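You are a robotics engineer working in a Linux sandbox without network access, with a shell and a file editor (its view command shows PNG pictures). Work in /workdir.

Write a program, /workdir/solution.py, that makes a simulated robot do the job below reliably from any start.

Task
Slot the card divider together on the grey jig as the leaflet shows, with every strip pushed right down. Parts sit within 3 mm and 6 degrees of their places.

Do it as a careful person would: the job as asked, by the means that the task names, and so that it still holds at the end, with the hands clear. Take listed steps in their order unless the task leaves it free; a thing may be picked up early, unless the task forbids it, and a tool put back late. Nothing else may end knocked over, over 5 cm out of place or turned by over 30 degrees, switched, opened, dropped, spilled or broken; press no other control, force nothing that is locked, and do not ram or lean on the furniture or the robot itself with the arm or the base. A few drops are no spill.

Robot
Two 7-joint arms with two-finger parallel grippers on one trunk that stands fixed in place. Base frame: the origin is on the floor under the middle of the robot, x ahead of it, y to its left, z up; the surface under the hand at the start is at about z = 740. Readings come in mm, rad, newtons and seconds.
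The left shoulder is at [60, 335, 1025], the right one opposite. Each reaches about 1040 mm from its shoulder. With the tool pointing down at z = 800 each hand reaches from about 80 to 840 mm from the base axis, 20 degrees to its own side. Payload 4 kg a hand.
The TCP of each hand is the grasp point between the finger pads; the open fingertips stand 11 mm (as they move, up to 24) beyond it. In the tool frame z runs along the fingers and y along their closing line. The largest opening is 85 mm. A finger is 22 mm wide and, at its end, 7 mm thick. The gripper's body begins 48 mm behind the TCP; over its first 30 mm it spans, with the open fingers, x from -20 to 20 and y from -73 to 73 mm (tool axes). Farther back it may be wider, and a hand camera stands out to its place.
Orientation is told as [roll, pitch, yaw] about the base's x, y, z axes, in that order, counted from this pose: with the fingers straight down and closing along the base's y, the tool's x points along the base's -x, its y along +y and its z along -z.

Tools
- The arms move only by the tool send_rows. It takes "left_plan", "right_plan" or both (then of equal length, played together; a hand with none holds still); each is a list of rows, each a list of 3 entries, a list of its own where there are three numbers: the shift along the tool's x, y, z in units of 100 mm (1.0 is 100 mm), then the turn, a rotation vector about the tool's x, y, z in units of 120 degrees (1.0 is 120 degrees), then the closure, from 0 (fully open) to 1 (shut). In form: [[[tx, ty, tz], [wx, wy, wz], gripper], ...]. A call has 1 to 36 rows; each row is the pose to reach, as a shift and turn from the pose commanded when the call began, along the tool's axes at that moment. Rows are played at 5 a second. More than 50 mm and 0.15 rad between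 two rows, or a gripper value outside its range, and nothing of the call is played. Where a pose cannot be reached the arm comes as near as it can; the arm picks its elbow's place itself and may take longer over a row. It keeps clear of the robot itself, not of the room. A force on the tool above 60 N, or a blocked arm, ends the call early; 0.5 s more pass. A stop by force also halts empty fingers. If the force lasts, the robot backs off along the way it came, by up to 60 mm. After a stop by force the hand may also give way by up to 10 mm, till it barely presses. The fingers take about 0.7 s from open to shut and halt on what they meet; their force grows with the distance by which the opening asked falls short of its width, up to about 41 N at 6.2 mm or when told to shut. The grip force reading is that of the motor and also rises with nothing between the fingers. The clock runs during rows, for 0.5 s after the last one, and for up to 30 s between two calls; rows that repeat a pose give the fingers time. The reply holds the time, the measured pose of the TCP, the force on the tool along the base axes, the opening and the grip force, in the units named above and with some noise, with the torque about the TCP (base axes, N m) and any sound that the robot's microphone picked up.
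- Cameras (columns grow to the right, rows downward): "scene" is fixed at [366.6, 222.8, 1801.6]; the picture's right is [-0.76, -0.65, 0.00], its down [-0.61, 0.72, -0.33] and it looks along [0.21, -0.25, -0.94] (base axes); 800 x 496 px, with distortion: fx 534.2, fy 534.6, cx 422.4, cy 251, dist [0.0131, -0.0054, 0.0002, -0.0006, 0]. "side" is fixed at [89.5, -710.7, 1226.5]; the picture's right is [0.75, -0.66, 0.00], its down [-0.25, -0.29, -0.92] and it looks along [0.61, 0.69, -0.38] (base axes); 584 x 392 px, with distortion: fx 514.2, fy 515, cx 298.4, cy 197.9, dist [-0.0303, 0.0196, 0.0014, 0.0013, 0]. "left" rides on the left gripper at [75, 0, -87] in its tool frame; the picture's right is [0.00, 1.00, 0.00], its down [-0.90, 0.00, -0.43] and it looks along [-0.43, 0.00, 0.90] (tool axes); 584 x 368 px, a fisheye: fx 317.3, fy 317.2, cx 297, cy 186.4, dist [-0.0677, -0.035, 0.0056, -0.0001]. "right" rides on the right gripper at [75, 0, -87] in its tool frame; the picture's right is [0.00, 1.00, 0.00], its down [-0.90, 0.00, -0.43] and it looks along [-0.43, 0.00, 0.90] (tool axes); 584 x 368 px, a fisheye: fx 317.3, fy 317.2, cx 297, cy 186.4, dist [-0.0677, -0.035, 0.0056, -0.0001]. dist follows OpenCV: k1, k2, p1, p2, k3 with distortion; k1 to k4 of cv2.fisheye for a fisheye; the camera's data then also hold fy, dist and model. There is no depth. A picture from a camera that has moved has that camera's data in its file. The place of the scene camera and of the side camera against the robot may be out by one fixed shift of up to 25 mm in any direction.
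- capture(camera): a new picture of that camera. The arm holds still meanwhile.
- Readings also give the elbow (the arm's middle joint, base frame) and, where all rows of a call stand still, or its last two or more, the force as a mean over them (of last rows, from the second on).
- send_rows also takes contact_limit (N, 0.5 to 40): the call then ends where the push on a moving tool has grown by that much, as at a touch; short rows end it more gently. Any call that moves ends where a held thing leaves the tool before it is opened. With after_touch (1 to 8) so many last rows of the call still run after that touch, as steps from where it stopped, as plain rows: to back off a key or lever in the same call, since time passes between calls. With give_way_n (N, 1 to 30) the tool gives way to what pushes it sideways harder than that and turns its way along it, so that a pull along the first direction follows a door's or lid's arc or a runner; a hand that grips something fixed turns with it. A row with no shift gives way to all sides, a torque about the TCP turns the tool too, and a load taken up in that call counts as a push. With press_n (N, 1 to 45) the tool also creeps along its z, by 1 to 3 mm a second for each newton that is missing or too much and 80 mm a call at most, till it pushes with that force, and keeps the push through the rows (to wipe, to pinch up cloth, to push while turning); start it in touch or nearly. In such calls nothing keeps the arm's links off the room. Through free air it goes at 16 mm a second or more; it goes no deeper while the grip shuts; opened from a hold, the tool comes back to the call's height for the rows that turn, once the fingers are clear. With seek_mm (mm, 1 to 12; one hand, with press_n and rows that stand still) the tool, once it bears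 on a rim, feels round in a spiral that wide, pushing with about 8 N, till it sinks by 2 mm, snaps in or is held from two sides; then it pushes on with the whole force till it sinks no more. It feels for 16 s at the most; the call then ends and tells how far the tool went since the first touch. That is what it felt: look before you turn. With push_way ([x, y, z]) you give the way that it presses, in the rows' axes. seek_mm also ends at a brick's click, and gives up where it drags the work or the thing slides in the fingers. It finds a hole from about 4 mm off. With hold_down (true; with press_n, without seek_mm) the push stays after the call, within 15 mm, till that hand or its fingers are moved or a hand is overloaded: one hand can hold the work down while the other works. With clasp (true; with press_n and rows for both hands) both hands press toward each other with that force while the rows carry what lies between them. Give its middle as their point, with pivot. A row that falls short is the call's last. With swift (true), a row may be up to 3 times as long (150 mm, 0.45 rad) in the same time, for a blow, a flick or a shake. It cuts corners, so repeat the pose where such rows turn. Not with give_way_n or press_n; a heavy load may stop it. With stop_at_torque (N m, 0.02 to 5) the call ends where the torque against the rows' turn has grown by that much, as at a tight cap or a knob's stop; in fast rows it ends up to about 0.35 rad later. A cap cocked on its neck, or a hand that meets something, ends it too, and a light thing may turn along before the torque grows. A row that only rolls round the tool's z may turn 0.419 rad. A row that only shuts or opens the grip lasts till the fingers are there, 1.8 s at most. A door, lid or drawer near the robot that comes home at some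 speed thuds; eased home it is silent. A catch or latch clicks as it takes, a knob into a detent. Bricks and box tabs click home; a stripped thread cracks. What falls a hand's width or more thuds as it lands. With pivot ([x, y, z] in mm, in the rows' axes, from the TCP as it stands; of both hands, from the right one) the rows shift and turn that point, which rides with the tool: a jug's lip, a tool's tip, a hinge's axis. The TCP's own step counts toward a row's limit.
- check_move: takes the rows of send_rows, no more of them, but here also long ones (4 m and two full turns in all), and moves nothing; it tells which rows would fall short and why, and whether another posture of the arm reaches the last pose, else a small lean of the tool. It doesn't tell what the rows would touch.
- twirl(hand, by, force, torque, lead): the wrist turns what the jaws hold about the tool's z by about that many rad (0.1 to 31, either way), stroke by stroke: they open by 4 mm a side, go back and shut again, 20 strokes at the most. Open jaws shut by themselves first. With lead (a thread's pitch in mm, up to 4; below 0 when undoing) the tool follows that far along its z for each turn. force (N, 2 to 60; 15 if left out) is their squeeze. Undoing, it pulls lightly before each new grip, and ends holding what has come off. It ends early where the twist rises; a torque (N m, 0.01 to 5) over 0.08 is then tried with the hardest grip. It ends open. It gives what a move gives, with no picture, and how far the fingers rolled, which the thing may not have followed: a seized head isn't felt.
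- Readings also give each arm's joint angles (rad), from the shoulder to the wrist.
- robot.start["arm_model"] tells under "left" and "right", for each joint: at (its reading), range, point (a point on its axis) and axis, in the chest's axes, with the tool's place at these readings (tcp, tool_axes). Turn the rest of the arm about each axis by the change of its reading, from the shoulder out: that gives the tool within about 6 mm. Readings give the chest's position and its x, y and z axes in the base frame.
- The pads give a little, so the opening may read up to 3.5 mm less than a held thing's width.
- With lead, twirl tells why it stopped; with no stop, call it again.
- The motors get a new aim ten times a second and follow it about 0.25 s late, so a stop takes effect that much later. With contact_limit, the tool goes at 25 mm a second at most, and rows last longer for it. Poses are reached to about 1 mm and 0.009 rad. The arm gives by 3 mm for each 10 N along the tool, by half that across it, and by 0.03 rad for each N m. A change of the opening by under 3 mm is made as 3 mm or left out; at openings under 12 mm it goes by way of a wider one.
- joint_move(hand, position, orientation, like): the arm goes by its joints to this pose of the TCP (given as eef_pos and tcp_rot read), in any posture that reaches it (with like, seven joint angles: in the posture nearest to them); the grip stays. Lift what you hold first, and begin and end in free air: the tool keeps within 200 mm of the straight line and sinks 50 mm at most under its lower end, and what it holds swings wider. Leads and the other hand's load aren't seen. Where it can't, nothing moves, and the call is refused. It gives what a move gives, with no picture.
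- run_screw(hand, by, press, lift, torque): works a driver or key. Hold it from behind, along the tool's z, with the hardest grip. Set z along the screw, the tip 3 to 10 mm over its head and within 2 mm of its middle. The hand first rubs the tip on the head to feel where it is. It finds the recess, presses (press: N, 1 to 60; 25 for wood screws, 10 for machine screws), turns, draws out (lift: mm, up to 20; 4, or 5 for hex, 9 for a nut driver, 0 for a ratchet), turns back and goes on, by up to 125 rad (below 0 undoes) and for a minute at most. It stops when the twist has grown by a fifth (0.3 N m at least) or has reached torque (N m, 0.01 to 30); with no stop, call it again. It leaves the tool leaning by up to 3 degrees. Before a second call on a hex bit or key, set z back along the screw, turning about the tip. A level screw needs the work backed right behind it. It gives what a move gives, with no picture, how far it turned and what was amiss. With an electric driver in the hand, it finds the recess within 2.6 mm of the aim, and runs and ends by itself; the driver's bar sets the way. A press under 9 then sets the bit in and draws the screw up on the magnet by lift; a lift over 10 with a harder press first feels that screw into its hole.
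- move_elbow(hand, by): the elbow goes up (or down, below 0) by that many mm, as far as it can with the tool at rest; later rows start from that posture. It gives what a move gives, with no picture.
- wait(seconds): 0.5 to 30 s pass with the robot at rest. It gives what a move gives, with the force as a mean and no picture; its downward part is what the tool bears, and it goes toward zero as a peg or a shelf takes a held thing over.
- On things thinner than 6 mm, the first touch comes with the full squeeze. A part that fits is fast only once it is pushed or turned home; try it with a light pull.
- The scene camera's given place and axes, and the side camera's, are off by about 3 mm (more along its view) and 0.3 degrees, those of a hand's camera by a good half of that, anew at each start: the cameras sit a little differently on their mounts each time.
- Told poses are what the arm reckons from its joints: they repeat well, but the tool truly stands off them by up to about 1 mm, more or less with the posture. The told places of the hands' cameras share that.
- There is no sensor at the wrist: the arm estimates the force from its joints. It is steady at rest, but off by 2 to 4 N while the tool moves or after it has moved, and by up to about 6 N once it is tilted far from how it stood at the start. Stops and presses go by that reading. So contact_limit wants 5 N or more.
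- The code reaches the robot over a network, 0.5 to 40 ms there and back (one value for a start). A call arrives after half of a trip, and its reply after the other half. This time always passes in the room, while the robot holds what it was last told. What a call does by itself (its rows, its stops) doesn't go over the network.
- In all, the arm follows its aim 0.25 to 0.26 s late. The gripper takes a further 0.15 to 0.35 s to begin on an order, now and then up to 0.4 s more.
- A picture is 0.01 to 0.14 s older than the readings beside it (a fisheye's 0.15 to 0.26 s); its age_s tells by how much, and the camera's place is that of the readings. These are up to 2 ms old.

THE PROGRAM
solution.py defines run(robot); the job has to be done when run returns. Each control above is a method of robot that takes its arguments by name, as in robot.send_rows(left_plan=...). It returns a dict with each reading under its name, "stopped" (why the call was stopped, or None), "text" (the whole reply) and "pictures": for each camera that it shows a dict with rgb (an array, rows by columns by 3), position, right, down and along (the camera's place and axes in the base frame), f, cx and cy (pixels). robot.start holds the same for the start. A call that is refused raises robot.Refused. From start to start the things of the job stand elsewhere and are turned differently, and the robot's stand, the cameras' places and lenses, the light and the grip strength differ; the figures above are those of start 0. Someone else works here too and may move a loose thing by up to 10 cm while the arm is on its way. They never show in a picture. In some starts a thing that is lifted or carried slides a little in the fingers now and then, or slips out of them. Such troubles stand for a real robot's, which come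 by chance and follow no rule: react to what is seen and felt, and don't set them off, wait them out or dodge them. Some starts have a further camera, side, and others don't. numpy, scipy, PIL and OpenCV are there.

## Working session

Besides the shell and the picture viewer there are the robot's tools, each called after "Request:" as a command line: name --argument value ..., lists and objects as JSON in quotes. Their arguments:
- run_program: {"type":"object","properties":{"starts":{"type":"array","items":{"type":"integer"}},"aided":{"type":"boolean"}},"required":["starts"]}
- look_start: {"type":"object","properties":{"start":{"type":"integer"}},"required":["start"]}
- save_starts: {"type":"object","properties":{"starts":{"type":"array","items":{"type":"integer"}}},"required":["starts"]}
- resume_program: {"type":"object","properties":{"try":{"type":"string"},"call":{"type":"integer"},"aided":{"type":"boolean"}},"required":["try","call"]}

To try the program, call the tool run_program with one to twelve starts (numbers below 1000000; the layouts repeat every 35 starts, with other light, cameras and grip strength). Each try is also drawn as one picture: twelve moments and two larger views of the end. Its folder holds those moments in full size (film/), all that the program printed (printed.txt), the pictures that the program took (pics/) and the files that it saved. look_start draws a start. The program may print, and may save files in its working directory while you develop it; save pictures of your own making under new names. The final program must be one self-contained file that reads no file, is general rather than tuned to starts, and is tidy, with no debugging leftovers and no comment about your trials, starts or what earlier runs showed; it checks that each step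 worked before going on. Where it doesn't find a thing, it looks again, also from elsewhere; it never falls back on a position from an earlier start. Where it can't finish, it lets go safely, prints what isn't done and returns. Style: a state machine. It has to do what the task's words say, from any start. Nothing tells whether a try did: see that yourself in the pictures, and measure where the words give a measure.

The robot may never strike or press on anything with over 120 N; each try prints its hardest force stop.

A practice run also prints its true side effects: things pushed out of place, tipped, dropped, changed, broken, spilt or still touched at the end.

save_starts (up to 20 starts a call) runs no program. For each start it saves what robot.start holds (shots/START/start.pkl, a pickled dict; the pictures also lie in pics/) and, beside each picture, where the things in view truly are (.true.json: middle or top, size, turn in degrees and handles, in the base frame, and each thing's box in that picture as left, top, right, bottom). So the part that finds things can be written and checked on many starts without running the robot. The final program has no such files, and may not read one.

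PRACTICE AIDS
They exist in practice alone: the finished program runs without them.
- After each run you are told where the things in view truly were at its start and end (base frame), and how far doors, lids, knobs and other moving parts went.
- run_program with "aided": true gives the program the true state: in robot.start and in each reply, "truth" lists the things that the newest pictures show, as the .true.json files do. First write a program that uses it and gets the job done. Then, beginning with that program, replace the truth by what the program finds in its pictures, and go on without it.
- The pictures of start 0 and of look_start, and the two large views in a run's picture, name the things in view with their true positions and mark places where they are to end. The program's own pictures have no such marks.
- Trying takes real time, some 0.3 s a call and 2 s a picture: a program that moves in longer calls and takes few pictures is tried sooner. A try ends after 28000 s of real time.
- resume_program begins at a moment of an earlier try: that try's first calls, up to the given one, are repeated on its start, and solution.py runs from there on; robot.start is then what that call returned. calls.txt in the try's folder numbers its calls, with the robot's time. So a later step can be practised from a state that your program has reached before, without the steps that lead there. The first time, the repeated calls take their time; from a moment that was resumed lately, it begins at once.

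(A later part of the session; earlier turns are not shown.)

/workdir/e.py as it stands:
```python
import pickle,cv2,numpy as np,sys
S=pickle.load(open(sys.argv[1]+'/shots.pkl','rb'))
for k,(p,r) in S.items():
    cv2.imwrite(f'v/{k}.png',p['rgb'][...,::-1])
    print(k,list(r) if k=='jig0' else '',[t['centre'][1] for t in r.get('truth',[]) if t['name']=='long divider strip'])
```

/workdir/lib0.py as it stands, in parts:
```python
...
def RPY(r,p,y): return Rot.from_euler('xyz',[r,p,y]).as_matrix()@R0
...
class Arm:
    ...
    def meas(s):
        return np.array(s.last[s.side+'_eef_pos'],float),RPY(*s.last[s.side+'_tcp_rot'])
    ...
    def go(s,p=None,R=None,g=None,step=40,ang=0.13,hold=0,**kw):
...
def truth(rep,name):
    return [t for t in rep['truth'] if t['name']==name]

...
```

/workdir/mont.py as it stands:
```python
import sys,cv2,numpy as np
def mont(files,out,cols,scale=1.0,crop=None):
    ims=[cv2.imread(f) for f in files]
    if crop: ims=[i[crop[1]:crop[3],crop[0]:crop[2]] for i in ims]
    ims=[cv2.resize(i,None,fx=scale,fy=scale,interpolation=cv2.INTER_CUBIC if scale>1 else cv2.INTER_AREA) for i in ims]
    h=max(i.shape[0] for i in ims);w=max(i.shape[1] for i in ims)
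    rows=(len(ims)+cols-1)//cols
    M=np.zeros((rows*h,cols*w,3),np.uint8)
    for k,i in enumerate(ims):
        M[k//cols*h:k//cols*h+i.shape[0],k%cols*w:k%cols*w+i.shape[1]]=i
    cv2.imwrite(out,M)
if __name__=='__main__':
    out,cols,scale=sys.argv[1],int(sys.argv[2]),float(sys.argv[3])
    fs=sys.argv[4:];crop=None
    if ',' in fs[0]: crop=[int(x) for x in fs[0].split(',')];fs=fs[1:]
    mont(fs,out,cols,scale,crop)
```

```bash
cd /workdir; grep -E -A14 "^(L0|S2|S3) " runs/006_start17/printed.txt | cut -c1-150 | awk '!s[$0]++' | head -42; python3 e.py runs/006_start17 >/dev/null; python3 mont.py v/b.png 3 1 v/{L0a,L0b,L3b,S0a,S0b,S3b}.png
```

```text
L0 grip 9.8 rel [-0.1 -0.2 34. ] yaw -96.0 tilt 0 [746.0, 816.0] F [1.0, 0.5, -1.3] w 2.8 30.9
   lift 11.3 rel [-0.5 -0.2 33.7] yaw -96.0 tilt 0 [842.0, 912.0] F [-0.6, -0.6, -1.7] w 2.8 30.6
NOTE left hand out of reach, approached as far as the arm can: row 10 (row 10: joint 4 at its end (1 is at the shoulder); short by 8.0 mm and 0.0 rad)
   hover 15.4 rel [-0.4 -0.  34. ] yaw -90.0 tilt 0 [795.0, 865.0] F [-0.3, 0.3, 0.0] w 2.8 30.9
       [0.8 0.6 1. ] [-0.005, 0.0, 1.571] [0.431, 1.276, -0.222, 0.223, 0.215, 1.641, 1.091]
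   z20 20.7 17.1 rel [-0.3  0.4 33.7] yaw -90.0 tilt 0 [776.0, 847.0] F [0.3, 0.5, -0.2] w 2.8 30.7
   z8 8.3 18.6 rel [-0.7  0.4 34.3] yaw -90.0 tilt 0 [764.0, 835.0] F [0.3, 0.3, -1.0] w 2.8 30.4
   z0 3.9 19.9 rel [-0.9  0.2 33.9] yaw -90.0 tilt 0 [760.0, 830.0] F [-0.4, 1.4, 4.1] w 2.8 30.7
   z-3 3.9 21.0 rel [-0.9  0.3 33.9] yaw -90.0 tilt 0 [760.0, 830.0] F [-1.1, 1.5, 6.7] w 2.8 30.8
NOTE left hand out of reach, approached as far as the arm can: row 5 (row 5: joint 4 at its end (1 is at the shoulder); short by 20.0 mm and 0.0 rad)
   END [76.  1. 32.] -90.0 0 [760.0, 830.0]
L1 grip 31.3 rel [ 0.2 -0.2 33.8] yaw -96.0 tilt 0 [746.0, 816.0] F [-1.0, 1.9, 0.2] w 2.8 31.1
   lift 32.8 rel [ 0.4  0.2 34.4] yaw -96.0 tilt 0 [841.0, 911.0] F [1.5, 0.2, -1.6] w 2.8 30.9
   hover 36.0 rel [ 0.3 -0.3 33.4] yaw -90.0 tilt 0 [794.0, 865.0] F [-1.0, 0.9, -0.9] w 2.8 30.8
       [0.6 0.4 0.4] [-0.002, 0.002, 1.569] [0.41, 1.096, -0.241, 0.639, 0.216, 1.419, 1.018]
--
S2 grip 164.7 rel [-19.5   0.1  34.1] yaw -90.0 tilt 0 [746.0, 816.0] F [0.0, -0.3, 1.1] w 2.8 30.9
   lift 166.2 rel [-20.1  -0.5  33. ] yaw -90.0 tilt 0 [842.0, 912.0] F [1.2, 0.9, -0.4] w 2.8 31.0
   hover 170.2 rel [-19.8   1.3  33.3] yaw 0.0 tilt 1 [835.0, 907.0] F [0.1, 0.9, 0.5] w 2.8 30.9
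       [ 1.  -0.3  1.2] [0.0, -0.005, 0.0] [0.449, 1.161, -0.894, 0.552, 0.801, 1.606, 2.272]
   z55 55.1 172.1 rel [-20.4   1.3  33.2] yaw 0.0 tilt 0 [811.0, 882.0] F [0.6, 0.6, 1.7] w 2.8 30.8
   z40 40.3 173.6 rel [-20.2   0.8  33.4] yaw 0.0 tilt 0 [796.0, 868.0] F [-0.3, 0.1, 1.8] w 2.8 31.0
   z30 31.1 174.9 rel [-19.6   0.4  33.2] yaw 0.0 tilt 1 [787.0, 859.0] F [-0.1, 0.4, 3.2] w 2.8 30.9
   z20 20.2 176.2 rel [-19.8   0.6  33.3] yaw 0.0 tilt 0 [776.0, 848.0] F [0.8, -0.7, 1.5] w 2.8 30.6
   z10 9.8 177.5 rel [-19.9   0.7  33.8] yaw 0.0 tilt 0 [766.0, 837.0] F [-1.3, -0.5, 2.1] w 2.8 30.5
   z0 3.5 178.8 rel [-19.8   0.1  33.5] yaw 0.0 tilt 0 [760.0, 830.0] F [-3.6, -0.6, 7.3] w 2.8 30.9
   z-3 3.4 179.9 rel [-19.8   0.1  33.5] yaw 0.0 tilt 0 [760.0, 830.0] F [-3.5, -1.5, 10.6] w 2.8 30.6
   END [ 1. 58. 32.] 0.0 0 [760.0, 830.0]
S3 grip 189.8 rel [-19.    0.1  33.3] yaw -90.0 tilt 0 [746.0, 816.0] F [-0.2, 0.7, 0.3] w 2.8 30.6
NOTE stopped in row 5 (right hand): the held thing left the tool; the commanded pose is now the measured one
   lift 191.3 rel [-17.4  -0.7 114.1] yaw -90.0 tilt 0 [746.0, 816.0] F [0.0, 0.1, 0.6] w 0.0 28.9
   hover 196.6 rel [-19.2  39.5 108.3] yaw 0.0 tilt 0 [760.0, 830.0] F [0.6, 0.7, 0.2] w 0.0 29.0
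       [ 1.  -0.4  0.4] [0.0, 0.003, -0.003] [0.34, 1.11, -0.911, 0.716, 0.784, 1.548, 2.253]
   z55 54.6 198.5 rel [-19.4  39.7  84.5] yaw 0.0 tilt 0 [760.0, 830.0] F [0.6, -0.3, 0.5] w 0.0 28.7
   z40 40.1 200.0 rel [-19.9  39.8  70. ] yaw 0.0 tilt 0 [760.0, 830.0] F [0.2, 0.8, 0.7] w 0.0 29.0
   z30 29.8 201.3 rel [-19.8  39.4  59.7] yaw 0.0 tilt 0 [760.0, 830.0] F [-0.4, 0.8, 1.4] w 0.0 29.0
   z20 19.6 202.6 rel [-19.8  39.7  49.5] yaw 0.0 tilt 0 [760.0, 830.0] F [-1.1, 2.0, 1.5] w 0.0 28.4
   z10 9.8 203.9 rel [-19.6  39.6  39.7] yaw 0.0 tilt 0 [760.0, 830.0] F [1.0, 0.6, 0.7] w 0.0 29.0
   z0 -0.5 205.2 rel [-19.6  39.4  29.4] yaw 0.0 tilt 0 [760.0, 830.0] F [-0.3, 2.3, 1.1] w 0.0 28.8
   z-3 -3.6 206.3 rel [-19.7  39.4  26.3] yaw 0.0 tilt 0 [760.0, 830.0] F [0.5, 2.0, 1.3] w 0.0 29.4
S4 grip 215.9 rel [-18.6  -0.1  33.7] yaw -90.0 tilt 0 [746.0, 816.0] F [-0.8, 1.4, 1.0] w 2.8 30.8
   lift 217.4 rel [-18.6   0.3  34. ] yaw -90.0 tilt 0 [841.0, 911.0] F [-0.5, 0.8, -0.8] w 2.8 30.5
```

View /workdir/v/b.png

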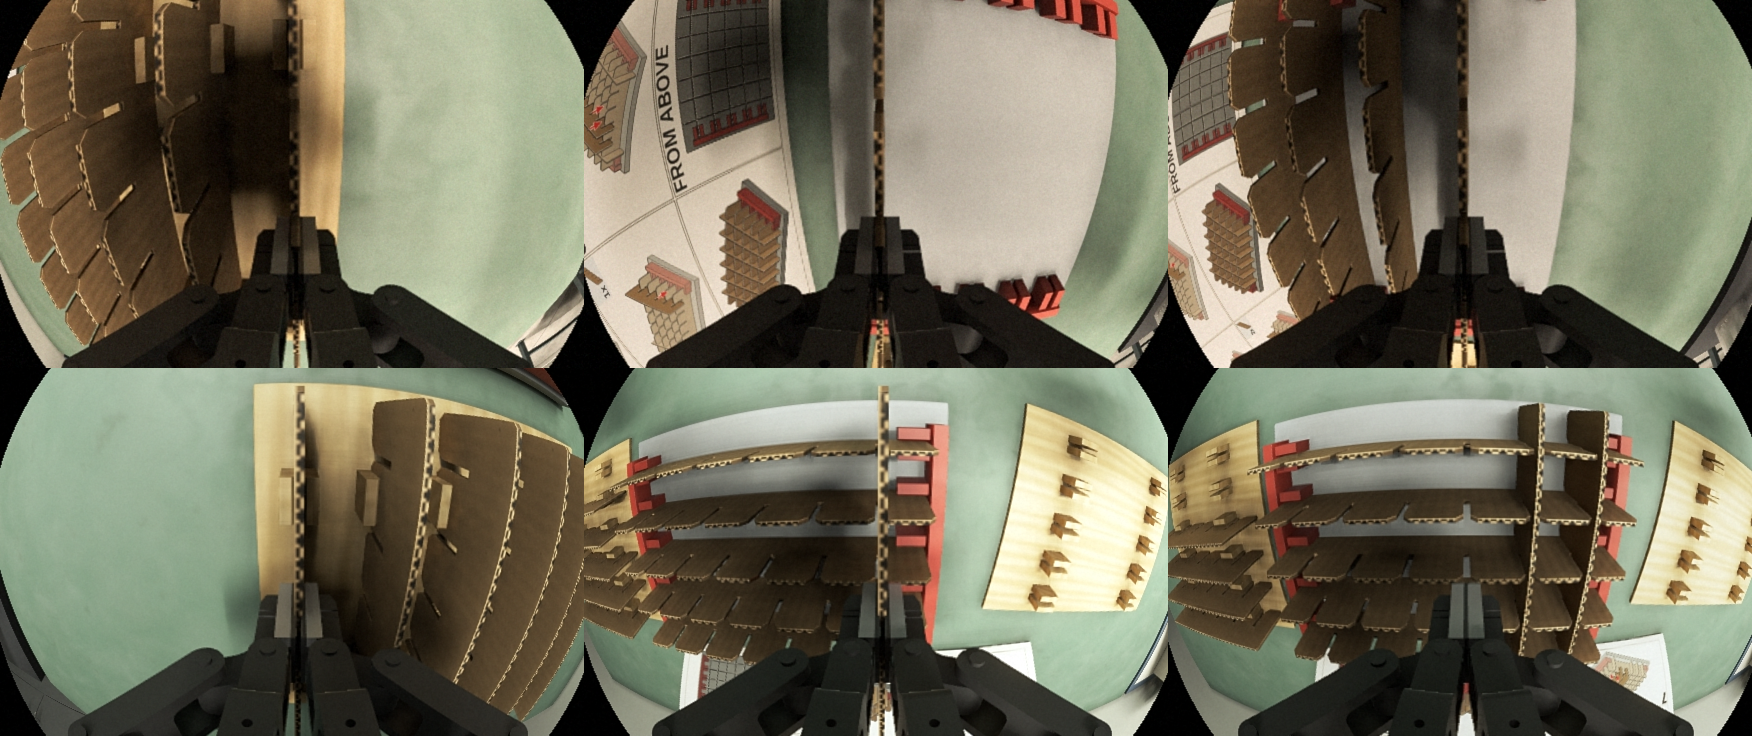

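```bash
cd /workdir; cat > ex5.py <<'E'
def run(robot):
    import builtins
    global print
    log=open('log.txt','w')
    print=lambda *a:builtins.print(*a,file=log,flush=True)
    L=Arm(robot,'left');Rr=Arm(robot,'right')
    def near(r,name,p):
        ts=truth(r,name)
        if not ts: return None
        return min(ts,key=lambda t:np.linalg.norm(np.array(t['centre'])-p))
    st={}
    def rel(A,name,tag):
        r=A.last;p,R=A.meas();t=near(r,name,p-[0,0,35])
        v=R.T@(np.array(t['centre'])-p);h=t['foot_top_z'][1]-t['foot_top_z'][0]
        if tag=='grip': st['v']=v;st['h']=h
        if np.linalg.norm(v-st['v'])>1.8 or abs(h-st['h'])>1.5 or A.last['stopped']:
            print('   CHG',st['n'],tag,A.last['time_s'],'z',p[2],'rel',np.round(v,1),t['centre'],'yaw',t['yaw'],'tilt',t['tilt'],t['foot_top_z'],'F',A.last[A.side+'_contact_force'],'w',A.last[A.side+'_grip_width'])
            st['v']=v;st['h']=h
        return A.last[A.side+'_grip_width']>1
    Rr.go([400,-450,1000]);L.go([450,350,1000],RPY(0,0,1.57),0.76)
    for kind,A,name in (('L',L,'long divider strip'),('S',Rr,'short divider strip')):
        order=[76,38,0,-38,-76] if kind=='L' else [95,-95,57,19,-19,-57]
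        for i,off in enumerate(order):
          for att in range(3):
            st['n']=f'{kind}{i}.{att}'
            r=robot.capture(camera='scene');jig=np.array(truth(r,'divider jig')[0]['centre'])
            print('ST',st['n'],[(t['name'][:5],t['centre'][:2],t['yaw']) for t in r['truth'] if 'divider strip' not in t['name']])
            ts=[t for t in truth(r,name) if abs(t['centre'][1]-jig[1])>200 and t['tilt']<5 and t['foot_top_z'][1]>810]
            if not ts: break
            t=min(ts,key=lambda t:t['centre'][0]);c=np.array(t['centre']);a=np.radians(t['yaw']+90)
            R=RPY(0,0,a+(np.pi/2 if kind=='L' else -np.pi/2))
            p=c+[0,0,34]+(0 if kind=='L' else 19)*np.array([-np.sin(a),np.cos(a),0])
            A.go(p+[0,0,95],R,0.76)
            t2=near(A.last,name,c)
            if np.linalg.norm(np.array(t2['centre'])-c)>2: print('MOVED',c,t2);continue
            A.go(p,step=20)
            A.go(g=1,hold=3);ok=rel(A,name,'grip')
            for z in (10,20,35,60,95):
                if ok: A.go(p+[0,0,z],step=20);ok=rel(A,name,f'lift{z}')
            if kind=='L': q=jig+[off,0,66];R=RPY(0,0,np.pi/2);h=36
            else: q=jig+[-19,off,66];R=RPY(0,0,0);h=76
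            if ok: A.go(q+[0,0,h+6],R);ok=rel(A,name,'carry')
            if ok: A.go(q+[0,0,h]);ok=rel(A,name,'hover')
            if ok: A.go(q+[0,0,-3],step=5,contact_limit=20);ok=rel(A,name,'in')
            A.go(g=0.82,hold=3);A.go([A.p[0],A.p[1],880 if kind=='L' and i==0 else 910],step=20)
            if ok:
                t=near(A.last,name,q+[0 if kind=='L' else 19,0,-34]);print('   END',np.array(t['centre'])-jig,t['yaw'],t['tilt'],t['foot_top_z']);break
        A.go([450,350 if kind=='L' else -350,1000])
E
cat lib0.py ex5.py > solution.py
```

```text
(no output)
```

Request:
run_program --starts '[17,28,33,52,63,68]' --aided true

```text
start 17: the program ran to its end; ended at 104 s after 80 calls; force stops 0; side effects: dv short rack tipped; dv short rack on the floor; dv short1 on the floor; dv short2 on the floor; dv short3 on the floor; dv short4 on the floor; picture: runs/007_start17/film.png
truly, at the start (base frame, mm): divider jig middle [628.0, 16.0, 763.0], turned -90.0 degrees; long divider strip middle [548.0, 364.0, 781.0], turned -96.0 degrees; long divider strip middle [585.0, 360.0, 781.0], turned -96.0 degrees; long divider strip middle [623.0, 357.0, 781.0], turned -96.0 degrees; long divider strip middle [661.0, 353.0, 781.0], turned -96.0 degrees; long divider strip middle [699.0, 349.0, 781.0], turned -96.0 degrees; short divider strip middle [533.0, -275.0, 781.0], turned -90.0 degrees; short divider strip middle [571.0, -275.0, 781.0], turned -90.0 degrees; short divider strip middle [609.0, -275.0, 781.0], turned -90.0 degrees; short divider strip middle [647.0, -275.0, 781.0], turned -90.0 degrees; short divider strip middle [685.0, -275.0, 781.0], turned -90.0 degrees; short divider strip middle [723.0, -275.0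, 781.0], turned -90.0 degrees; short strip stand middle [628.0, -275.0, 755.0], turned -90.0 degrees; long strip stand middle [623.0, 357.0, 755.0], turned -96.0 degrees; divider leaflet middle [862.0, 76.0, 873.0], turned -89.0 degrees
truly, at the end (base frame, mm): divider jig middle [580.0, -398.0, 763.0], turned -63.0 degrees; long divider strip middle [648.0, -363.0, 795.0], turned -63.0 degrees; long divider strip middle [613.0, -380.0, 795.0], turned -63.0 degrees; long divider strip middle [580.0, -399.0, 795.0], turned -63.0 degrees; long divider strip middle [608.0, 6.0, 741.0], turned -99.0 degrees; long divider strip middle [535.0, -184.0, 803.0], turned -89.0 degrees; short divider strip middle [665.0, -753.0, 1.0], turned 55.0 degrees; short divider strip middle [742.0, -901.0, 1.0], turned 36.0 degrees; short divider strip middle [764.0, -965.0, 4.0], turned 47.0 degrees; short divider strip middle [767.0, -1036.0, 33.0], turned 47.0 degrees; short divider strip middle [885.0, -868.0, 3.0], turned 93.0 degrees; short divider strip middle [947.0, -899.0, 3.0], turned 88.0 degrees; long strip stand middle [622.0, 356.0, 755.0], turned -96.0 degrees

start 28: the program ran to its end; ended at 181 s after 132 calls; force stops 0; side effects: none; picture: runs/007_start28/film.png
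truly, at the start (base frame, mm): divider jig middle [628.0, 16.0, 763.0], turned -90.0 degrees; long divider strip middle [558.0, 364.0, 781.0], turned -92.0 degrees; long divider strip middle [596.0, 363.0, 781.0], turned -92.0 degrees; long divider strip middle [634.0, 362.0, 781.0], turned -92.0 degrees; long divider strip middle [672.0, 361.0, 781.0], turned -92.0 degrees; long divider strip middle [710.0, 360.0, 781.0], turned -92.0 degrees; short divider strip middle [533.0, -275.0, 781.0], turned -90.0 degrees; short divider strip middle [571.0, -275.0, 781.0], turned -90.0 degrees; short divider strip middle [609.0, -275.0, 781.0], turned -90.0 degrees; short divider strip middle [647.0, -275.0, 781.0], turned -90.0 degrees; short divider strip middle [685.0, -275.0, 781.0], turned -90.0 degrees; short divider strip middle [723.0, -275.0, 781.0], turned -90.0 degrees; short strip stand middle [628.0, -275.0, 755.0], turned -90.0 degrees; long strip stand middle [634.0, 362.0, 755.0], turned -92.0 degrees
truly, at the end (base frame, mm): divider jig middle [485.0, -72.0, 763.0], turned -88.0 degrees; long divider strip middle [276.0, 66.0, 799.0], turned -105.0 degrees; long divider strip middle [524.0, -70.0, 795.0], turned -88.0 degrees; long divider strip middle [485.0, -73.0, 795.0], turned -88.0 degrees; long divider strip middle [505.0, 55.0, 815.0], turned -89.0 degrees; long divider strip middle [527.0, 147.0, 770.0], turned -67.0 degrees; short divider strip middle [275.0, 14.0, 751.0], turned 149.0 degrees; short divider strip middle [402.0, -84.0, 761.0], turned 64.0 degrees; short divider strip middle [297.0, -34.0, 805.0], turned 176.0 degrees; short divider strip middle [359.0, -62.0, 824.0], turned -8.0 degrees; short divider strip middle [364.0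, -23.0, 827.0], turned -8.0 degrees; short divider strip middle [369.0, 13.0, 830.0], turned -8.0 degrees; long strip stand middle [635.0, 362.0, 755.0], turned -92.0 degrees; short strip stand middle [380.0, -81.0, 804.0], turned -8.0 degrees

start 33: the program ran to its end; ended at 228 s after 157 calls; force stops 0; side effects: none; picture: runs/007_start33/film.png
truly, at the start (base frame, mm): divider jig middle [628.0, 16.0, 763.0], turned -90.0 degrees; long divider strip middle [557.0, 360.0, 781.0], turned -96.0 degrees; long divider strip middle [595.0, 356.0, 781.0], turned -96.0 degrees; long divider strip middle [633.0, 352.0, 781.0], turned -96.0 degrees; long divider strip middle [671.0, 348.0, 781.0], turned -96.0 degrees; long divider strip middle [708.0, 344.0, 781.0], turned -96.0 degrees; short divider strip middle [533.0, -275.0, 781.0], turned -90.0 degrees; short divider strip middle [571.0, -275.0, 781.0], turned -90.0 degrees; short divider strip middle [609.0, -275.0, 781.0], turned -90.0 degrees; short divider strip middle [647.0, -275.0, 781.0], turned -90.0 degrees; short divider strip middle [685.0, -275.0, 781.0], turned -90.0 degrees; short divider strip middle [723.0, -275.0, 781.0], turned -90.0 degrees; short strip stand middle [628.0, -275.0, 755.0], turned -90.0 degrees; long strip stand middle [633.0, 352.0, 755.0], turned -96.0 degrees
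truly, at the end (base frame, mm): divider jig middle [603.0, -150.0, 763.0], turned -84.0 degrees; long divider strip middle [678.0, -143.0, 795.0], turned -84.0 degrees; long divider strip middle [640.0, -147.0, 795.0], turned -84.0 degrees; long divider strip middle [602.0, -150.0, 795.0], turned -84.0 degrees; long divider strip middle [456.0, -106.0, 757.0], turned -65.0 degrees; long divider strip middle [462.0, -159.0, 753.0], turned -79.0 degrees; short divider strip middle [617.0, -54.0, 830.0], turned 5.0 degrees; short divider strip middle [497.0, -232.0, 766.0], turned 5.0 degrees; short divider strip middle [597.0, -94.0, 795.0], turned 6.0 degrees; short divider strip middle [628.0, -129.0, 830.0], turned 5.0 degrees; short divider strip middle [603.0, -169.0, 823.0], turned 0.0 degrees; short divider strip middle [606.0, -206.0, 824.0], turned 0.0 degrees; long strip stand middle [631.0, 352.0, 755.0], turned -96.0 degrees; short strip stand middle [628.0, -409.0, 755.0], turned -85.0 degrees

start 52: the program ran to its end; ended at 125 s after 95 calls; force stops 0; side effects: dv short rack tipped; dv short rack on the floor; dv short2 on the floor; dv short3 on the floor; dv short4 on the floor; dv short5 on the floor; picture: runs/007_start52/film.png
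truly, at the start (base frame, mm): divider jig middle [628.0, 16.0, 763.0], turned -90.0 degrees; long divider strip middle [548.0, 364.0, 781.0], turned -96.0 degrees; long divider strip middle [586.0, 360.0, 781.0], turned -96.0 degrees; long divider strip middle [623.0, 357.0, 781.0], turned -96.0 degrees; long divider strip middle [661.0, 353.0, 781.0], turned -96.0 degrees; long divider strip middle [699.0, 349.0, 781.0], turned -96.0 degrees; short divider strip middle [533.0, -275.0, 781.0], turned -90.0 degrees; short divider strip middle [571.0, -275.0, 781.0], turned -90.0 degrees; short divider strip middle [609.0, -275.0, 781.0], turned -90.0 degrees; short divider strip middle [647.0, -275.0, 781.0], turned -90.0 degrees; short divider strip middle [685.0, -275.0, 781.0], turned -90.0 degrees; short divider strip middle [723.0, -275.0, 781.0], turned -90.0 degrees; short strip stand middle [628.0, -275.0, 755.0], turned -90.0 degrees; long strip stand middle [623.0, 357.0, 755.0], turned -96.0 degrees; divider leaflet middle [862.0, 76.0, 873.0], turned -89.0 degrees
truly, at the end (base frame, mm): divider jig middle [571.0, -539.0, 761.0], turned -82.0 degrees; long divider strip middle [646.0, -529.0, 793.0], turned -82.0 degrees; long divider strip middle [609.0, -535.0, 793.0], turned -82.0 degrees; long divider strip middle [570.0, -541.0, 793.0], turned -82.0 degrees; long divider strip middle [586.0, -503.0, 806.0], turned -82.0 degrees; long divider strip middle [537.0, -38.0, 741.0], turned -70.0 degrees; short divider strip middle [561.0, -448.0, 847.0], turned -2.0 degrees; short divider strip middle [586.0, -756.0, 1.0], turned 73.0 degrees; short divider strip middle [653.0, -752.0, 4.0], turned 106.0 degrees; short divider strip middle [631.0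, -817.0, 37.0], turned 82.0 degrees; short divider strip middle [716.0, -774.0, 4.0], turned 89.0 degrees; short divider strip middle [709.0, -784.0, 7.0], turned 96.0 degrees; long strip stand middle [627.0, 356.0, 755.0], turned -96.0 degrees

start 63: the program ran to its end; ended at 125 s after 95 calls; force stops 0; side effects: dv short rack tipped; dv short rack on the floor; dv short2 on the floor; dv short3 on the floor; dv short4 on the floor; dv short5 on the floor; picture: runs/007_start63/film.png
truly, at the start (base frame, mm): divider jig middle [628.0, 16.0, 763.0], turned -90.0 degrees; long divider strip middle [558.0, 364.0, 781.0], turned -92.0 degrees; long divider strip middle [596.0, 363.0, 781.0], turned -92.0 degrees; long divider strip middle [634.0, 362.0, 781.0], turned -92.0 degrees; long divider strip middle [672.0, 361.0, 781.0], turned -92.0 degrees; long divider strip middle [710.0, 360.0, 781.0], turned -92.0 degrees; short divider strip middle [533.0, -275.0, 781.0], turned -90.0 degrees; short divider strip middle [571.0, -275.0, 781.0], turned -90.0 degrees; short divider strip middle [609.0, -275.0, 781.0], turned -90.0 degrees; short divider strip middle [647.0, -275.0, 781.0], turned -90.0 degrees; short divider strip middle [685.0, -275.0, 781.0], turned -90.0 degrees; short divider strip middle [723.0, -275.0, 781.0], turned -90.0 degrees; long strip stand middle [634.0, 362.0, 755.0], turned -92.0 degrees; short strip stand middle [628.0, -275.0, 755.0], turned -90.0 degrees; divider leaflet middle [873.0, 21.0, 873.0], turned -91.0 degrees
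truly, at the end (base frame, mm): divider jig middle [518.0, -480.0, 762.0], turned -109.0 degrees; long divider strip middle [591.0, -506.0, 794.0], turned -109.0 degrees; long divider strip middle [555.0, -493.0, 794.0], turned -109.0 degrees; long divider strip middle [518.0, -481.0, 794.0], turned -109.0 degrees; long divider strip middle [579.0, -394.0, 814.0], turned -114.0 degrees; long divider strip middle [531.0, -13.0, 741.0], turned -68.0 degrees; short divider strip middle [548.0, -392.0, 852.0], turned -25.0 degrees; short divider strip middle [615.0, -781.0, 1.0], turned 81.0 degrees; short divider strip middle [630.0, -774.0, 33.0], turned 78.0 degrees; short divider strip middle [685.0, -784.0, 3.0], turned 77.0 degrees; short divider strip middle [698.0, -788.0, 5.0], turned 77.0 degrees; short divider strip middle [712.0, -808.0, 8.0], turned 77.0 degrees; long strip stand middle [634.0, 362.0, 755.0], turned -92.0 degrees

start 68: the program ran to its end; ended at 247 s after 190 calls; force stops 0; side effects: none; picture: runs/007_start68/film.png
truly, at the start (base frame, mm): divider jig middle [628.0, 16.0, 763.0], turned -90.0 degrees; long divider strip middle [557.0, 360.0, 781.0], turned -96.0 degrees; long divider strip middle [595.0, 356.0, 781.0], turned -96.0 degrees; long divider strip middle [633.0, 352.0, 781.0], turned -96.0 degrees; long divider strip middle [671.0, 348.0, 781.0], turned -96.0 degrees; long divider strip middle [708.0, 344.0, 781.0], turned -96.0 degrees; short divider strip middle [533.0, -275.0, 781.0], turned -90.0 degrees; short divider strip middle [571.0, -275.0, 781.0], turned -90.0 degrees; short divider strip middle [609.0, -275.0, 781.0], turned -90.0 degrees; short divider strip middle [647.0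, -275.0, 781.0], turned -90.0 degrees; short divider strip middle [685.0, -275.0, 781.0], turned -90.0 degrees; short divider strip middle [723.0, -275.0, 781.0], turned -90.0 degrees; short strip stand middle [628.0, -275.0, 755.0], turned -90.0 degrees; long strip stand middle [633.0, 352.0, 755.0], turned -96.0 degrees
truly, at the end (base frame, mm): divider jig middle [585.0, 47.0, 763.0], turned -89.0 degrees; long divider strip middle [660.0, 49.0, 795.0], turned -89.0 degrees; long divider strip middle [623.0, 48.0, 795.0], turned -89.0 degrees; long divider strip middle [585.0, 47.0, 795.0], turned -89.0 degrees; long divider strip middle [609.0, 48.0, 793.0], turned -89.0 degrees; long divider strip middle [514.0, 136.0, 798.0], turned -17.0 degrees; short divider strip middle [476.0, 14.0, 761.0], turned 50.0 degrees; short divider strip middle [455.0, 146.0, 781.0], turned 10.0 degrees; short divider strip middle [437.0, 34.0, 770.0], turned 108.0 degrees; short divider strip middle [427.0, 11.0, 769.0], turned 33.0 degrees; short divider strip middle [542.0, 65.0, 823.0], turned 1.0 degrees; short divider strip middle [582.0, 29.0, 826.0], turned 0.0 degrees; short strip stand middle [629.0, -275.0, 755.0], turned -90.0 degrees; long strip stand middle [643.0, 339.0, 755.0], turned -89.0 degrees
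```

```bash
cd /workdir; for d in $(ls -d runs/* | tail -6); do echo == $d; grep -E "CHG|MOVED|NOTE" $d/log.txt | grep -v "out of reach" | cut -c1-190; grep ^ST $d/log.txt | cut -d' ' -f3- | uniq | wc -l; done
```

```text
== runs/007_start17
   CHG L1.0 lift95 33.1 z 910.9 rel [-0.4 -0.2 37.9] [586.0, 361.0, 873.0] yaw -96.0 tilt 0 [838.0, 908.0] F [1.2, 0.5, -2.3] w 2.8
   CHG L3.0 carry 73.5 z 874.3 rel [ 0.8  0.3 33.3] [594.0, 25.0, 841.0] yaw -89.0 tilt 9 [786.0, 895.0] F [0.1, 16.8, 5.6] w 3.2
   CHG L3.0 hover 74.2 z 868.8 rel [ 0.7 -0.4 33.8] [595.0, 26.0, 835.0] yaw -89.0 tilt 12 [775.0, 895.0] F [0.7, 16.8, 6.8] w 3.2
NOTE stopped in row 8 (left hand): the force on the tool changed by as much as was asked; the commanded pose now lies on the row's line, as far along as the tool got
   CHG L3.0 in 76.4 z 848.8 rel [ 1.6  0.5 32.8] [595.0, 26.0, 816.0] yaw -89.0 tilt 20 [739.0, 893.0] F [-0.5, 3.8, 2.1] w 2.8
NOTE heard: thud, thud, thud
NOTE stopped in row 8 (left hand): the force on the tool changed by as much as was asked; the commanded pose now lies on the row's line, as far along as the tool got
   CHG L4.0 in 95.7 z 840.8 rel [ 0.9 -0.1 32.8] [537.0, -185.0, 808.0] yaw -90.0 tilt 11 [750.0, 866.0] F [-0.2, 3.2, 0.0] w 2.8
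5
== runs/007_start28
   CHG L3.0 carry 73.1 z 873.3 rel [-0.3 -0.1 34.3] [598.0, 21.0, 839.0] yaw -88.0 tilt 3 [803.0, 876.0] F [7.4, 2.5, 3.1] w 3.7
   CHG L3.0 hover 73.8 z 869.8 rel [-0.9  0.1 33.8] [598.0, 19.0, 836.0] yaw -88.0 tilt 3 [801.0, 871.0] F [7.8, 0.3, 4.9] w 3.7
NOTE stopped in row 6 (left hand): the force on the tool changed by as much as was asked; the commanded pose now lies on the row's line, as far along as the tool got
   CHG L3.0 in 75.5 z 864.4 rel [-0.9  0.2 33.4] [599.0, 17.0, 831.0] yaw -88.0 tilt 3 [795.0, 866.0] F [0.4, -1.0, 2.6] w 3.2
   CHG L4.0 carry 90.8 z 876.3 rel [ 0.6 -0.1 32.3] [529.0, 11.0, 844.0] yaw -79.0 tilt 8 [792.0, 896.0] F [1.3, 11.4, 9.0] w 6.4
   CHG L4.0 hover 91.5 z 869.9 rel [ 0.6  0.  31.9] [530.0, 12.0, 838.0] yaw -80.0 tilt 10 [781.0, 895.0] F [0.9, 14.0, 9.7] w 6.4
NOTE stopped in row 8 (left hand): the force on the tool changed by as much as was asked; the commanded pose now lies on the row's line, as far along as the tool got
   CHG L4.0 in 93.8 z 847.8 rel [ 2.6 -0.2 30.8] [534.0, 13.0, 817.0] yaw -82.0 tilt 20 [741.0, 894.0] F [1.3, 0.2, 1.0] w 5.3
   CHG S0.0 hover 113.9 z 908.6 rel [-19.7  -0.1  33.9] [536.0, -115.0, 875.0] yaw 0.0 tilt 1 [838.0, 912.0] F [-1.7, 1.1, 6.8] w 2.8
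NOTE stopped in row 5 (right hand): the force on the tool changed by as much as was asked; the commanded pose now lies on the row's line, as far along as the tool got
   CHG S0.0 in 115.5 z 898.1 rel [-20.9   0.5  27.6] [534.0, -113.0, 871.0] yaw 0.0 tilt 13 [814.0, 928.0] F [-0.6, -0.2, 2.0] w 2.8
   CHG S1.0 carry 130.7 z 910.6 rel [-19.    0.2  33.4] [533.0, -306.0, 877.0] yaw 0.0 tilt 1 [841.0, 913.0] F [-0.5, 0.5, -0.3] w 2.8
   CHG S1.0 hover 131.5 z 907.0 rel [-19.1  -0.   33.1] [534.0, -306.0, 874.0] yaw 0.0 tilt 0 [839.0, 909.0] F [-0.8, 1.6, 5.6] w 2.8
NOTE stopped in row 12 (right hand): the force on the tool changed by as much as was asked; the commanded pose now lies on the row's line, as far along as the tool got
   CHG S1.0 in 134.5 z 860.3 rel [-21.8   0.5  18.4] [532.0, -305.0, 842.0] yaw 0.0 tilt 31 [758.0, 925.0] F [-4.8, 1.7, 5.1] w 2.8
   CHG S2.0 hover 151.4 z 917.1 rel [-19.7   0.   32.8] [541.0, -162.0, 884.0] yaw 0.0 tilt 1 [848.0, 920.0] F [7.1, -11.3, 23.5] w 3.2
NOTE stopped in row 6 (right hand): the force on the tool changed by as much as was asked; the commanded pose now lies on the row's line, as far along as the tool got
   CHG S2.0 in 153.0 z 908.4 rel [-19.4  -0.   32.1] [545.0, -166.0, 876.0] yaw -1.0 tilt 1 [839.0, 913.0] F [-1.5, -5.2, 4.8] w 2.8
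NOTE heard: thud
   CHG S3.0 carry 173.7 z 912.0 rel [-21.5  -2.5  32.4] [488.0, -52.0, 880.0] yaw 0.0 tilt 3 [841.0, 920.0] F [-1.8, 1.3, 6.3] w 9.7
   CHG S3.0 hover 174.4 z 909.2 rel [-21.6  -2.7  30.5] [487.0, -52.0, 879.0] yaw 0.0 tilt 5 [835.0, 923.0] F [-3.7, 0.7, 11.6] w 9.7
NOTE stopped in row 7 (right hand): the force on the tool changed by as much as was asked; the commanded pose now lies on the row's line, as far along as the tool got
   CHG S3.0 in 176.3 z 892.1 rel [-22.2  -2.5  18.1] [482.0, -49.0, 874.0] yaw 1.0 tilt 25 [798.0, 950.0] F [-3.3, 3.8, 0.8] w 9.9
9
== runs/007_start33
   CHG L3.0 carry 76.3 z 872.3 rel [-7.9  1.2 31.3] [593.0, 32.0, 841.0] yaw -88.0 tilt 8 [788.0, 893.0] F [2.0, 12.1, 4.8] w 3.1
   CHG L3.0 hover 77.1 z 867.8 rel [-8.1  0.9 31.8] [593.0, 33.0, 836.0] yaw -88.0 tilt 10 [779.0, 892.0] F [-0.6, 11.1, 6.5] w 3.1
NOTE stopped in row 8 (left hand): the force on the tool changed by as much as was asked; the commanded pose now lies on the row's line, as far along as the tool got
   CHG L3.0 in 79.5 z 843.9 rel [-10.7   0.5  26.9] [594.0, 33.0, 817.0] yaw -88.0 tilt 19 [741.0, 892.0] F [-1.5, 2.2, 0.4] w 3.1
NOTE stopped in row 14 (left hand): the held thing left the tool; the commanded pose is now the measured one
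   CHG L4.0 carry 97.2 z 870.6 rel [  0.8 -76.8  75.6] [603.0, -151.0, 795.0] yaw -84.0 tilt 0 [760.0, 830.0] F [-0.9, -0.1, -0.1] w 0.0
   CHG S0.0 carry 117.2 z 910.3 rel [-18.9   0.4  38.3] [602.0, -55.0, 872.0] yaw 0.0 tilt 3 [832.0, 913.0] F [0.6, 0.1, 0.1] w 2.7
   CHG S0.0 hover 117.9 z 905.7 rel [-19.1  -0.1  37.8] [603.0, -55.0, 868.0] yaw 0.0 tilt 2 [828.0, 907.0] F [-0.5, 0.9, 2.2] w 2.7
NOTE stopped in row 12 (right hand): the force on the tool changed by as much as was asked; the commanded pose now lies on the row's line, as far along as the tool got
   CHG S0.0 in 120.9 z 864.0 rel [-24.5   0.8  25.1] [606.0, -53.0, 839.0] yaw 2.0 tilt 24 [764.0, 914.0] F [-1.8, -0.6, 4.3] w 3.1
   CHG S1.0 carry 139.2 z 908.3 rel [-20.1   0.3  31.3] [604.0, -246.0, 877.0] yaw -1.0 tilt 1 [841.0, 913.0] F [0.5, -0.4, 0.7] w 2.7
NOTE stopped in row 11 (right hand): the force on the tool changed by as much as was asked; the commanded pose now lies on the row's line, as far along as the tool got
   CHG S1.0 in 142.8 z 868.0 rel [-20.6   0.   24.9] [605.0, -246.0, 843.0] yaw -1.0 tilt 15 [783.0, 904.0] F [-0.4, 0.1, 2.7] w 2.7
NOTE stopped in row 9 (right hand): the force on the tool changed by as much as was asked; the commanded pose now lies on the row's line, as far along as the tool got
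   CHG S2.0 in 162.9 z 874.9 rel [-19.3   0.6  30.7] [597.0, -92.0, 844.0] yaw 0.0 tilt 6 [798.0, 889.0] F [-0.8, -0.5, 3.6] w 2.7
NOTE stopped in row 13 (right hand): the force on the tool changed by as much as was asked; the commanded pose now lies on the row's line, as far along as the tool got
   CHG S3.0 in 183.2 z 859.6 rel [-20.7   0.7  16.7] [603.0, -129.0, 843.0] yaw 1.0 tilt 31 [759.0, 927.0] F [-1.3, 0.4, 4.0] w 3.1
NOTE stopped in row 10 (right hand): the force on the tool changed by as much as was asked; the commanded pose now lies on the row's line, as far along as the tool got
   CHG S4.0 in 203.0 z 868.6 rel [-18.2   0.   27.4] [602.0, -170.0, 841.0] yaw -1.0 tilt 6 [796.0, 887.0] F [-2.1, -0.7, 1.3] w 2.7
NOTE stopped in row 14 (right hand): the force on the tool changed by as much as was asked; the commanded pose now lies on the row's line, as far along as the tool got
   CHG S5.0 in 223.4 z 856.6 rel [-19.9   0.6  32.8] [606.0, -206.0, 824.0] yaw 0.0 tilt 4 [781.0, 866.0] F [0.1, -0.4, 2.0] w 2.7
11
== runs/007_start52
   CHG L3.0 carry 75.4 z 878.1 rel [-2.6 -1.5 33.2] [603.0, 24.0, 845.0] yaw -88.0 tilt 5 [805.0, 884.0] F [13.9, 5.3, 5.0] w 3.5
   CHG L3.0 hover 76.1 z 874.1 rel [-2.1 -0.7 33.1] [603.0, 22.0, 841.0] yaw -89.0 tilt 4 [803.0, 879.0] F [14.0, 3.1, 7.6] w 3.5
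NOTE stopped in row 7 (left hand): the force on the tool changed by as much as was asked; the commanded pose now lies on the row's line, as far along as the tool got
   CHG L3.0 in 77.9 z 863.4 rel [-2.5 -0.5 30.4] [604.0, 20.0, 833.0] yaw -89.0 tilt 3 [798.0, 868.0] F [2.1, 0.7, -1.0] w 3.3
   CHG L4.0 carry 93.6 z 875.1 rel [-0.9 -1.3 31.1] [535.0, 13.0, 844.0] yaw -78.0 tilt 8 [791.0, 896.0] F [5.2, 12.6, 4.4] w 6.8
   CHG L4.0 hover 94.3 z 868.1 rel [-0.8 -0.9 31.1] [535.0, 14.0, 837.0] yaw -78.0 tilt 11 [778.0, 896.0] F [3.8, 11.9, 5.6] w 6.8
NOTE stopped in row 8 (left hand): the force on the tool changed by as much as was asked; the commanded pose now lies on the row's line, as far along as the tool got
   CHG L4.0 in 96.5 z 847.7 rel [-1.6 -0.5 28.7] [538.0, 16.0, 819.0] yaw -80.0 tilt 20 [742.0, 895.0] F [3.6, 0.2, -0.8] w 5.9
NOTE stopped in row 6 (right hand): the force on the tool changed by as much as was asked; the commanded pose now lies on the row's line, as far along as the tool got
   CHG S0.0 in 117.4 z 895.3 rel [-21.3   0.2  30.4] [545.0, -113.0, 865.0] yaw 0.0 tilt 7 [818.0, 912.0] F [-1.0, -0.5, 1.6] w 2.9
NOTE heard: thud, thud, thud, thud
MOVED [ 564. -464.  781.] {'name': 'short divider strip', 'centre': [565.0, -451.0, 855.0], 'size': [208.0, 3.0, 70.0], 'yaw': -3.0, 'tilt': 33, 'foot_top_z': [769.0, 940.0]}
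8
== runs/007_start63
   CHG L0.0 carry 18.7 z 870.5 rel [ 1.  -0.3 34.5] [705.0, 15.0, 836.0] yaw -90.0 tilt 1 [800.0, 872.0] F [-1.2, 1.1, 0.9] w 2.8
   CHG L0.0 in 21.6 z 829.2 rel [ 0.4  0.1 34.2] [704.0, 16.0, 795.0] yaw -90.0 tilt 0 [760.0, 830.0] F [-1.6, 2.6, 7.1] w 2.8
   CHG L3.0 carry 75.0 z 873.1 rel [-0.8 -0.5 33.1] [599.0, 23.0, 840.0] yaw -88.0 tilt 3 [803.0, 877.0] F [8.8, 7.1, 1.6] w 3.6
   CHG L3.0 hover 75.7 z 869.5 rel [-1.1 -0.5 33.5] [599.0, 20.0, 836.0] yaw -88.0 tilt 3 [801.0, 872.0] F [7.4, 4.8, 5.3] w 3.6
NOTE stopped in row 6 (left hand): the force on the tool changed by as much as was asked; the commanded pose now lies on the row's line, as far along as the tool got
   CHG L3.0 in 77.4 z 863.9 rel [-0.9 -0.1 33.9] [600.0, 17.0, 830.0] yaw -88.0 tilt 2 [795.0, 866.0] F [-0.2, 1.2, 1.1] w 3.2
   CHG L4.0 carry 92.9 z 874.4 rel [ 0.9 -0.5 32.4] [529.0, 12.0, 842.0] yaw -78.0 tilt 9 [789.0, 896.0] F [1.8, 12.9, 6.5] w 7.2
   CHG L4.0 hover 93.7 z 868.7 rel [ 1.5 -0.2 31.7] [529.0, 12.0, 837.0] yaw -78.0 tilt 11 [778.0, 895.0] F [-0.2, 14.7, 6.3] w 7.2
NOTE stopped in row 8 (left hand): the force on the tool changed by as much as was asked; the commanded pose now lies on the row's line, as far along as the tool got
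   CHG L4.0 in 95.8 z 848.1 rel [ 2.  -0.9 31.1] [534.0, 14.0, 817.0] yaw -80.0 tilt 20 [741.0, 893.0] F [0.9, 2.1, 1.4] w 6.0
NOTE stopped in row 6 (right hand): the force on the tool changed by as much as was asked; the commanded pose now lies on the row's line, as far along as the tool got
   CHG S0.0 in 117.8 z 894.9 rel [-19.7   0.1  31. ] [540.0, -116.0, 864.0] yaw 0.0 tilt 6 [818.0, 909.0] F [0.6, -0.3, 0.0] w 2.8
NOTE heard: thud, thud, thud
MOVED [ 564. -466.  781.] {'name': 'short divider strip', 'centre': [568.0, -439.0, 869.0], 'size': [208.0, 3.0, 70.0], 'yaw': -35.0, 'tilt': 9, 'foot_top_z': [834.0, 904.0]}
NOTE stopped in row 4 (right hand): the held thing left the tool; the commanded pose is now the measured one
6
== runs/007_start68
   CHG L0.0 carry 16.6 z 872.1 rel [-0.4 -0.  34.1] [704.0, 16.0, 838.0] yaw -90.0 tilt 0 [802.0, 874.0] F [1.4, 1.4, 0.9] w 3.0
   CHG L0.0 in 19.5 z 829.1 rel [-0.8  0.6 34.1] [704.0, 17.0, 795.0] yaw -90.0 tilt 0 [760.0, 830.0] F [0.9, 3.3, 6.9] w 3.0
   CHG L1.0 lift20 31.1 z 834.7 rel [-1.  -0.3 53.7] [595.0, 357.0, 781.0] yaw -96.0 tilt 0 [746.0, 816.0] F [2.7, 2.8, 1.4] w 4.4
   CHG L1.0 hover 36.7 z 872.3 rel [-1.4  3.2 53.3] [665.0, 17.0, 819.0] yaw -90.0 tilt 4 [784.0, 854.0] F [-1.2, 1.5, 9.5] w 3.3
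NOTE stopped in row 6 (left hand): the force on the tool changed by as much as was asked; the commanded pose now lies on the row's line, as far along as the tool got
   CHG L1.0 in 38.4 z 871.4 rel [-1.3  4.8 53.3] [672.0, 16.0, 818.0] yaw -90.0 tilt 7 [783.0, 853.0] F [1.4, 1.4, 0.7] w 3.7
NOTE stopped in row 2 (left hand): the held thing left the tool; the commanded pose is now the measured one
   CHG L2.0 lift60 49.9 z 876.1 rel [ 2.2 -0.2 95.1] [649.0, 338.0, 781.0] yaw -89.0 tilt 0 [746.0, 816.0] F [0.3, 0.3, -0.6] w 0.0
NOTE stopped in row 4 (left hand): the held thing left the tool; the commanded pose is now the measured one
   CHG L3.0 carry 81.0 z 893.8 rel [-82.2 -24.  106. ] [669.0, 286.0, 788.0] yaw -89.0 tilt 3 [746.0, 830.0] F [1.0, 3.0, 2.2] w 0.0
   CHG L3.1 carry 94.3 z 879.3 rel [  0.  -13.4  32.9] [615.0, 23.0, 847.0] yaw -91.0 tilt 38 [815.0, 879.0] F [12.3, 9.9, 8.4] w 15.9
   CHG L3.1 hover 95.0 z 875.9 rel [ -0.3 -14.9  32.6] [614.0, 19.0, 844.0] yaw -91.0 tilt 42 [814.0, 874.0] F [11.0, 5.0, 11.6] w 16.6
NOTE stopped in row 5 (left hand): the force on the tool changed by as much as was asked; the commanded pose now lies on the row's line, as far along as the tool got
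   CHG L3.1 in 96.6 z 873.9 rel [ -1.4 -19.5  40.3] [622.0, 16.0, 835.0] yaw -90.0 tilt 47 [810.0, 861.0] F [3.3, -0.1, 5.3] w 10.7
   CHG L4.0 carry 112.4 z 875.1 rel [ -2.3 -25.8  28.4] [580.0, 20.0, 847.0] yaw -67.0 tilt 78 [830.0, 863.0] F [4.6, 4.3, 9.9] w 20.0
NOTE stopped in row 5 (left hand): the force on the tool changed by as much as was asked; the commanded pose now lies on the row's line, as far along as the tool got
   CHG L4.0 in 114.5 z 869.1 rel [  3.1 -36.9  36.3] [592.0, 14.0, 834.0] yaw -65.0 tilt 129 [769.0, 899.0] F [0.9, 2.2, -2.4] w 0.0
   CHG S0.0 lift10 127.4 z 825.1 rel [-17.7   0.4  44.1] [533.0, -274.0, 781.0] yaw -90.0 tilt 0 [746.0, 816.0] F [0.5, 0.3, 1.0] w 3.7
NOTE stopped in row 13 (right hand): the held thing left the tool; the commanded pose is now the measured one
   CHG S0.0 carry 134.0 z 910.5 rel [  49.7 -103.7  113.9] [530.0, -13.0, 797.0] yaw 8.0 tilt 81 [739.0, 855.0] F [-0.6, 0.3, 1.6] w 0.0
   CHG S0.1 hover 151.0 z 904.4 rel [-19.   -0.2  33.5] [600.0, 91.0, 871.0] yaw 0.0 tilt 0 [835.0, 907.0] F [-0.7, 1.2, 0.4] w 3.0
NOTE stopped in row 6 (right hand): the force on the tool changed by as much as was asked; the commanded pose now lies on the row's line, as far along as the tool got
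   CHG S0.1 in 152.7 z 901.0 rel [-19.3   0.   33. ] [601.0, 91.0, 868.0] yaw 0.0 tilt 0 [832.0, 903.0] F [-0.3, 0.2, 2.0] w 3.0
NOTE stopped in row 11 (right hand): the force on the tool changed by as much as was asked; the commanded pose now lies on the row's line, as far along as the tool got
   CHG S1.0 in 172.2 z 870.6 rel [-20.8   0.4  24.5] [601.0, -98.0, 846.0] yaw 0.0 tilt 22 [774.0, 917.0] F [-0.2, -0.4, 1.8] w 3.0
   CHG S2.0 carry 189.0 z 909.6 rel [-24.7   0.4  29.6] [606.0, 52.0, 880.0] yaw 0.0 tilt 13 [823.0, 938.0] F [-0.2, 0.3, 0.6] w 3.0
NOTE stopped in row 5 (right hand): the force on the tool changed by as much as was asked; the commanded pose now lies on the row's line, as far along as the tool got
   CHG S2.0 in 191.2 z 906.3 rel [-24.5   0.2  28.5] [607.0, 53.0, 878.0] yaw 0.0 tilt 12 [822.0, 935.0] F [-0.8, 1.0, 0.2] w 3.0
   CHG S3.0 lift60 203.1 z 873.9 rel [-17.8   0.7  35.8] [688.0, -274.0, 838.0] yaw -90.0 tilt 2 [800.0, 876.0] F [0.3, 0.7, 0.6] w 3.0
   CHG S3.0 hover 207.9 z 910.9 rel [-18.4   0.1  34.9] [584.0, 66.0, 876.0] yaw 0.0 tilt 1 [839.0, 912.0] F [-3.7, -1.5, 8.4] w 3.3
NOTE stopped in row 8 (right hand): the force on the tool changed by as much as was asked; the commanded pose now lies on the row's line, as far along as the tool got
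   CHG S3.0 in 210.1 z 890.1 rel [-14.   -0.2  12.1] [576.0, 69.0, 878.0] yaw 0.0 tilt 28 [798.0, 958.0] F [-0.4, -0.4, 1.7] w 3.0
   CHG S4.0 lift20 220.4 z 833.9 rel [-19.1   0.9  52.8] [725.0, -275.0, 781.0] yaw -90.0 tilt 0 [746.0, 816.0] F [-0.7, 1.1, 1.0] w 3.3
   CHG S4.0 lift35 221.1 z 848.6 rel [-19.5   0.   67.5] [724.0, -275.0, 781.0] yaw -90.0 tilt 0 [746.0, 816.0] F [-0.4, 0.5, 1.6] w 3.7
NOTE stopped in row 1 (right hand): the held thing left the tool; the commanded pose is now the measured one
   CHG S4.0 lift60 221.8 z 859.5 rel [-19.9   0.4  78.4] [725.0, -275.0, 781.0] yaw -90.0 tilt 0 [746.0, 816.0] F [-1.4, 1.6, -0.3] w 0.0
NOTE stopped in row 14 (right hand): the force on the tool changed by as much as was asked; the commanded pose now lies on the row's line, as far along as the tool got
   CHG S4.1 in 240.8 z 857.9 rel [-19.4   0.2  31.1] [583.0, 29.0, 827.0] yaw 0.0 tilt 5 [783.0, 870.0] F [-3.8, -0.4, 4.3] w 3.3
16
```

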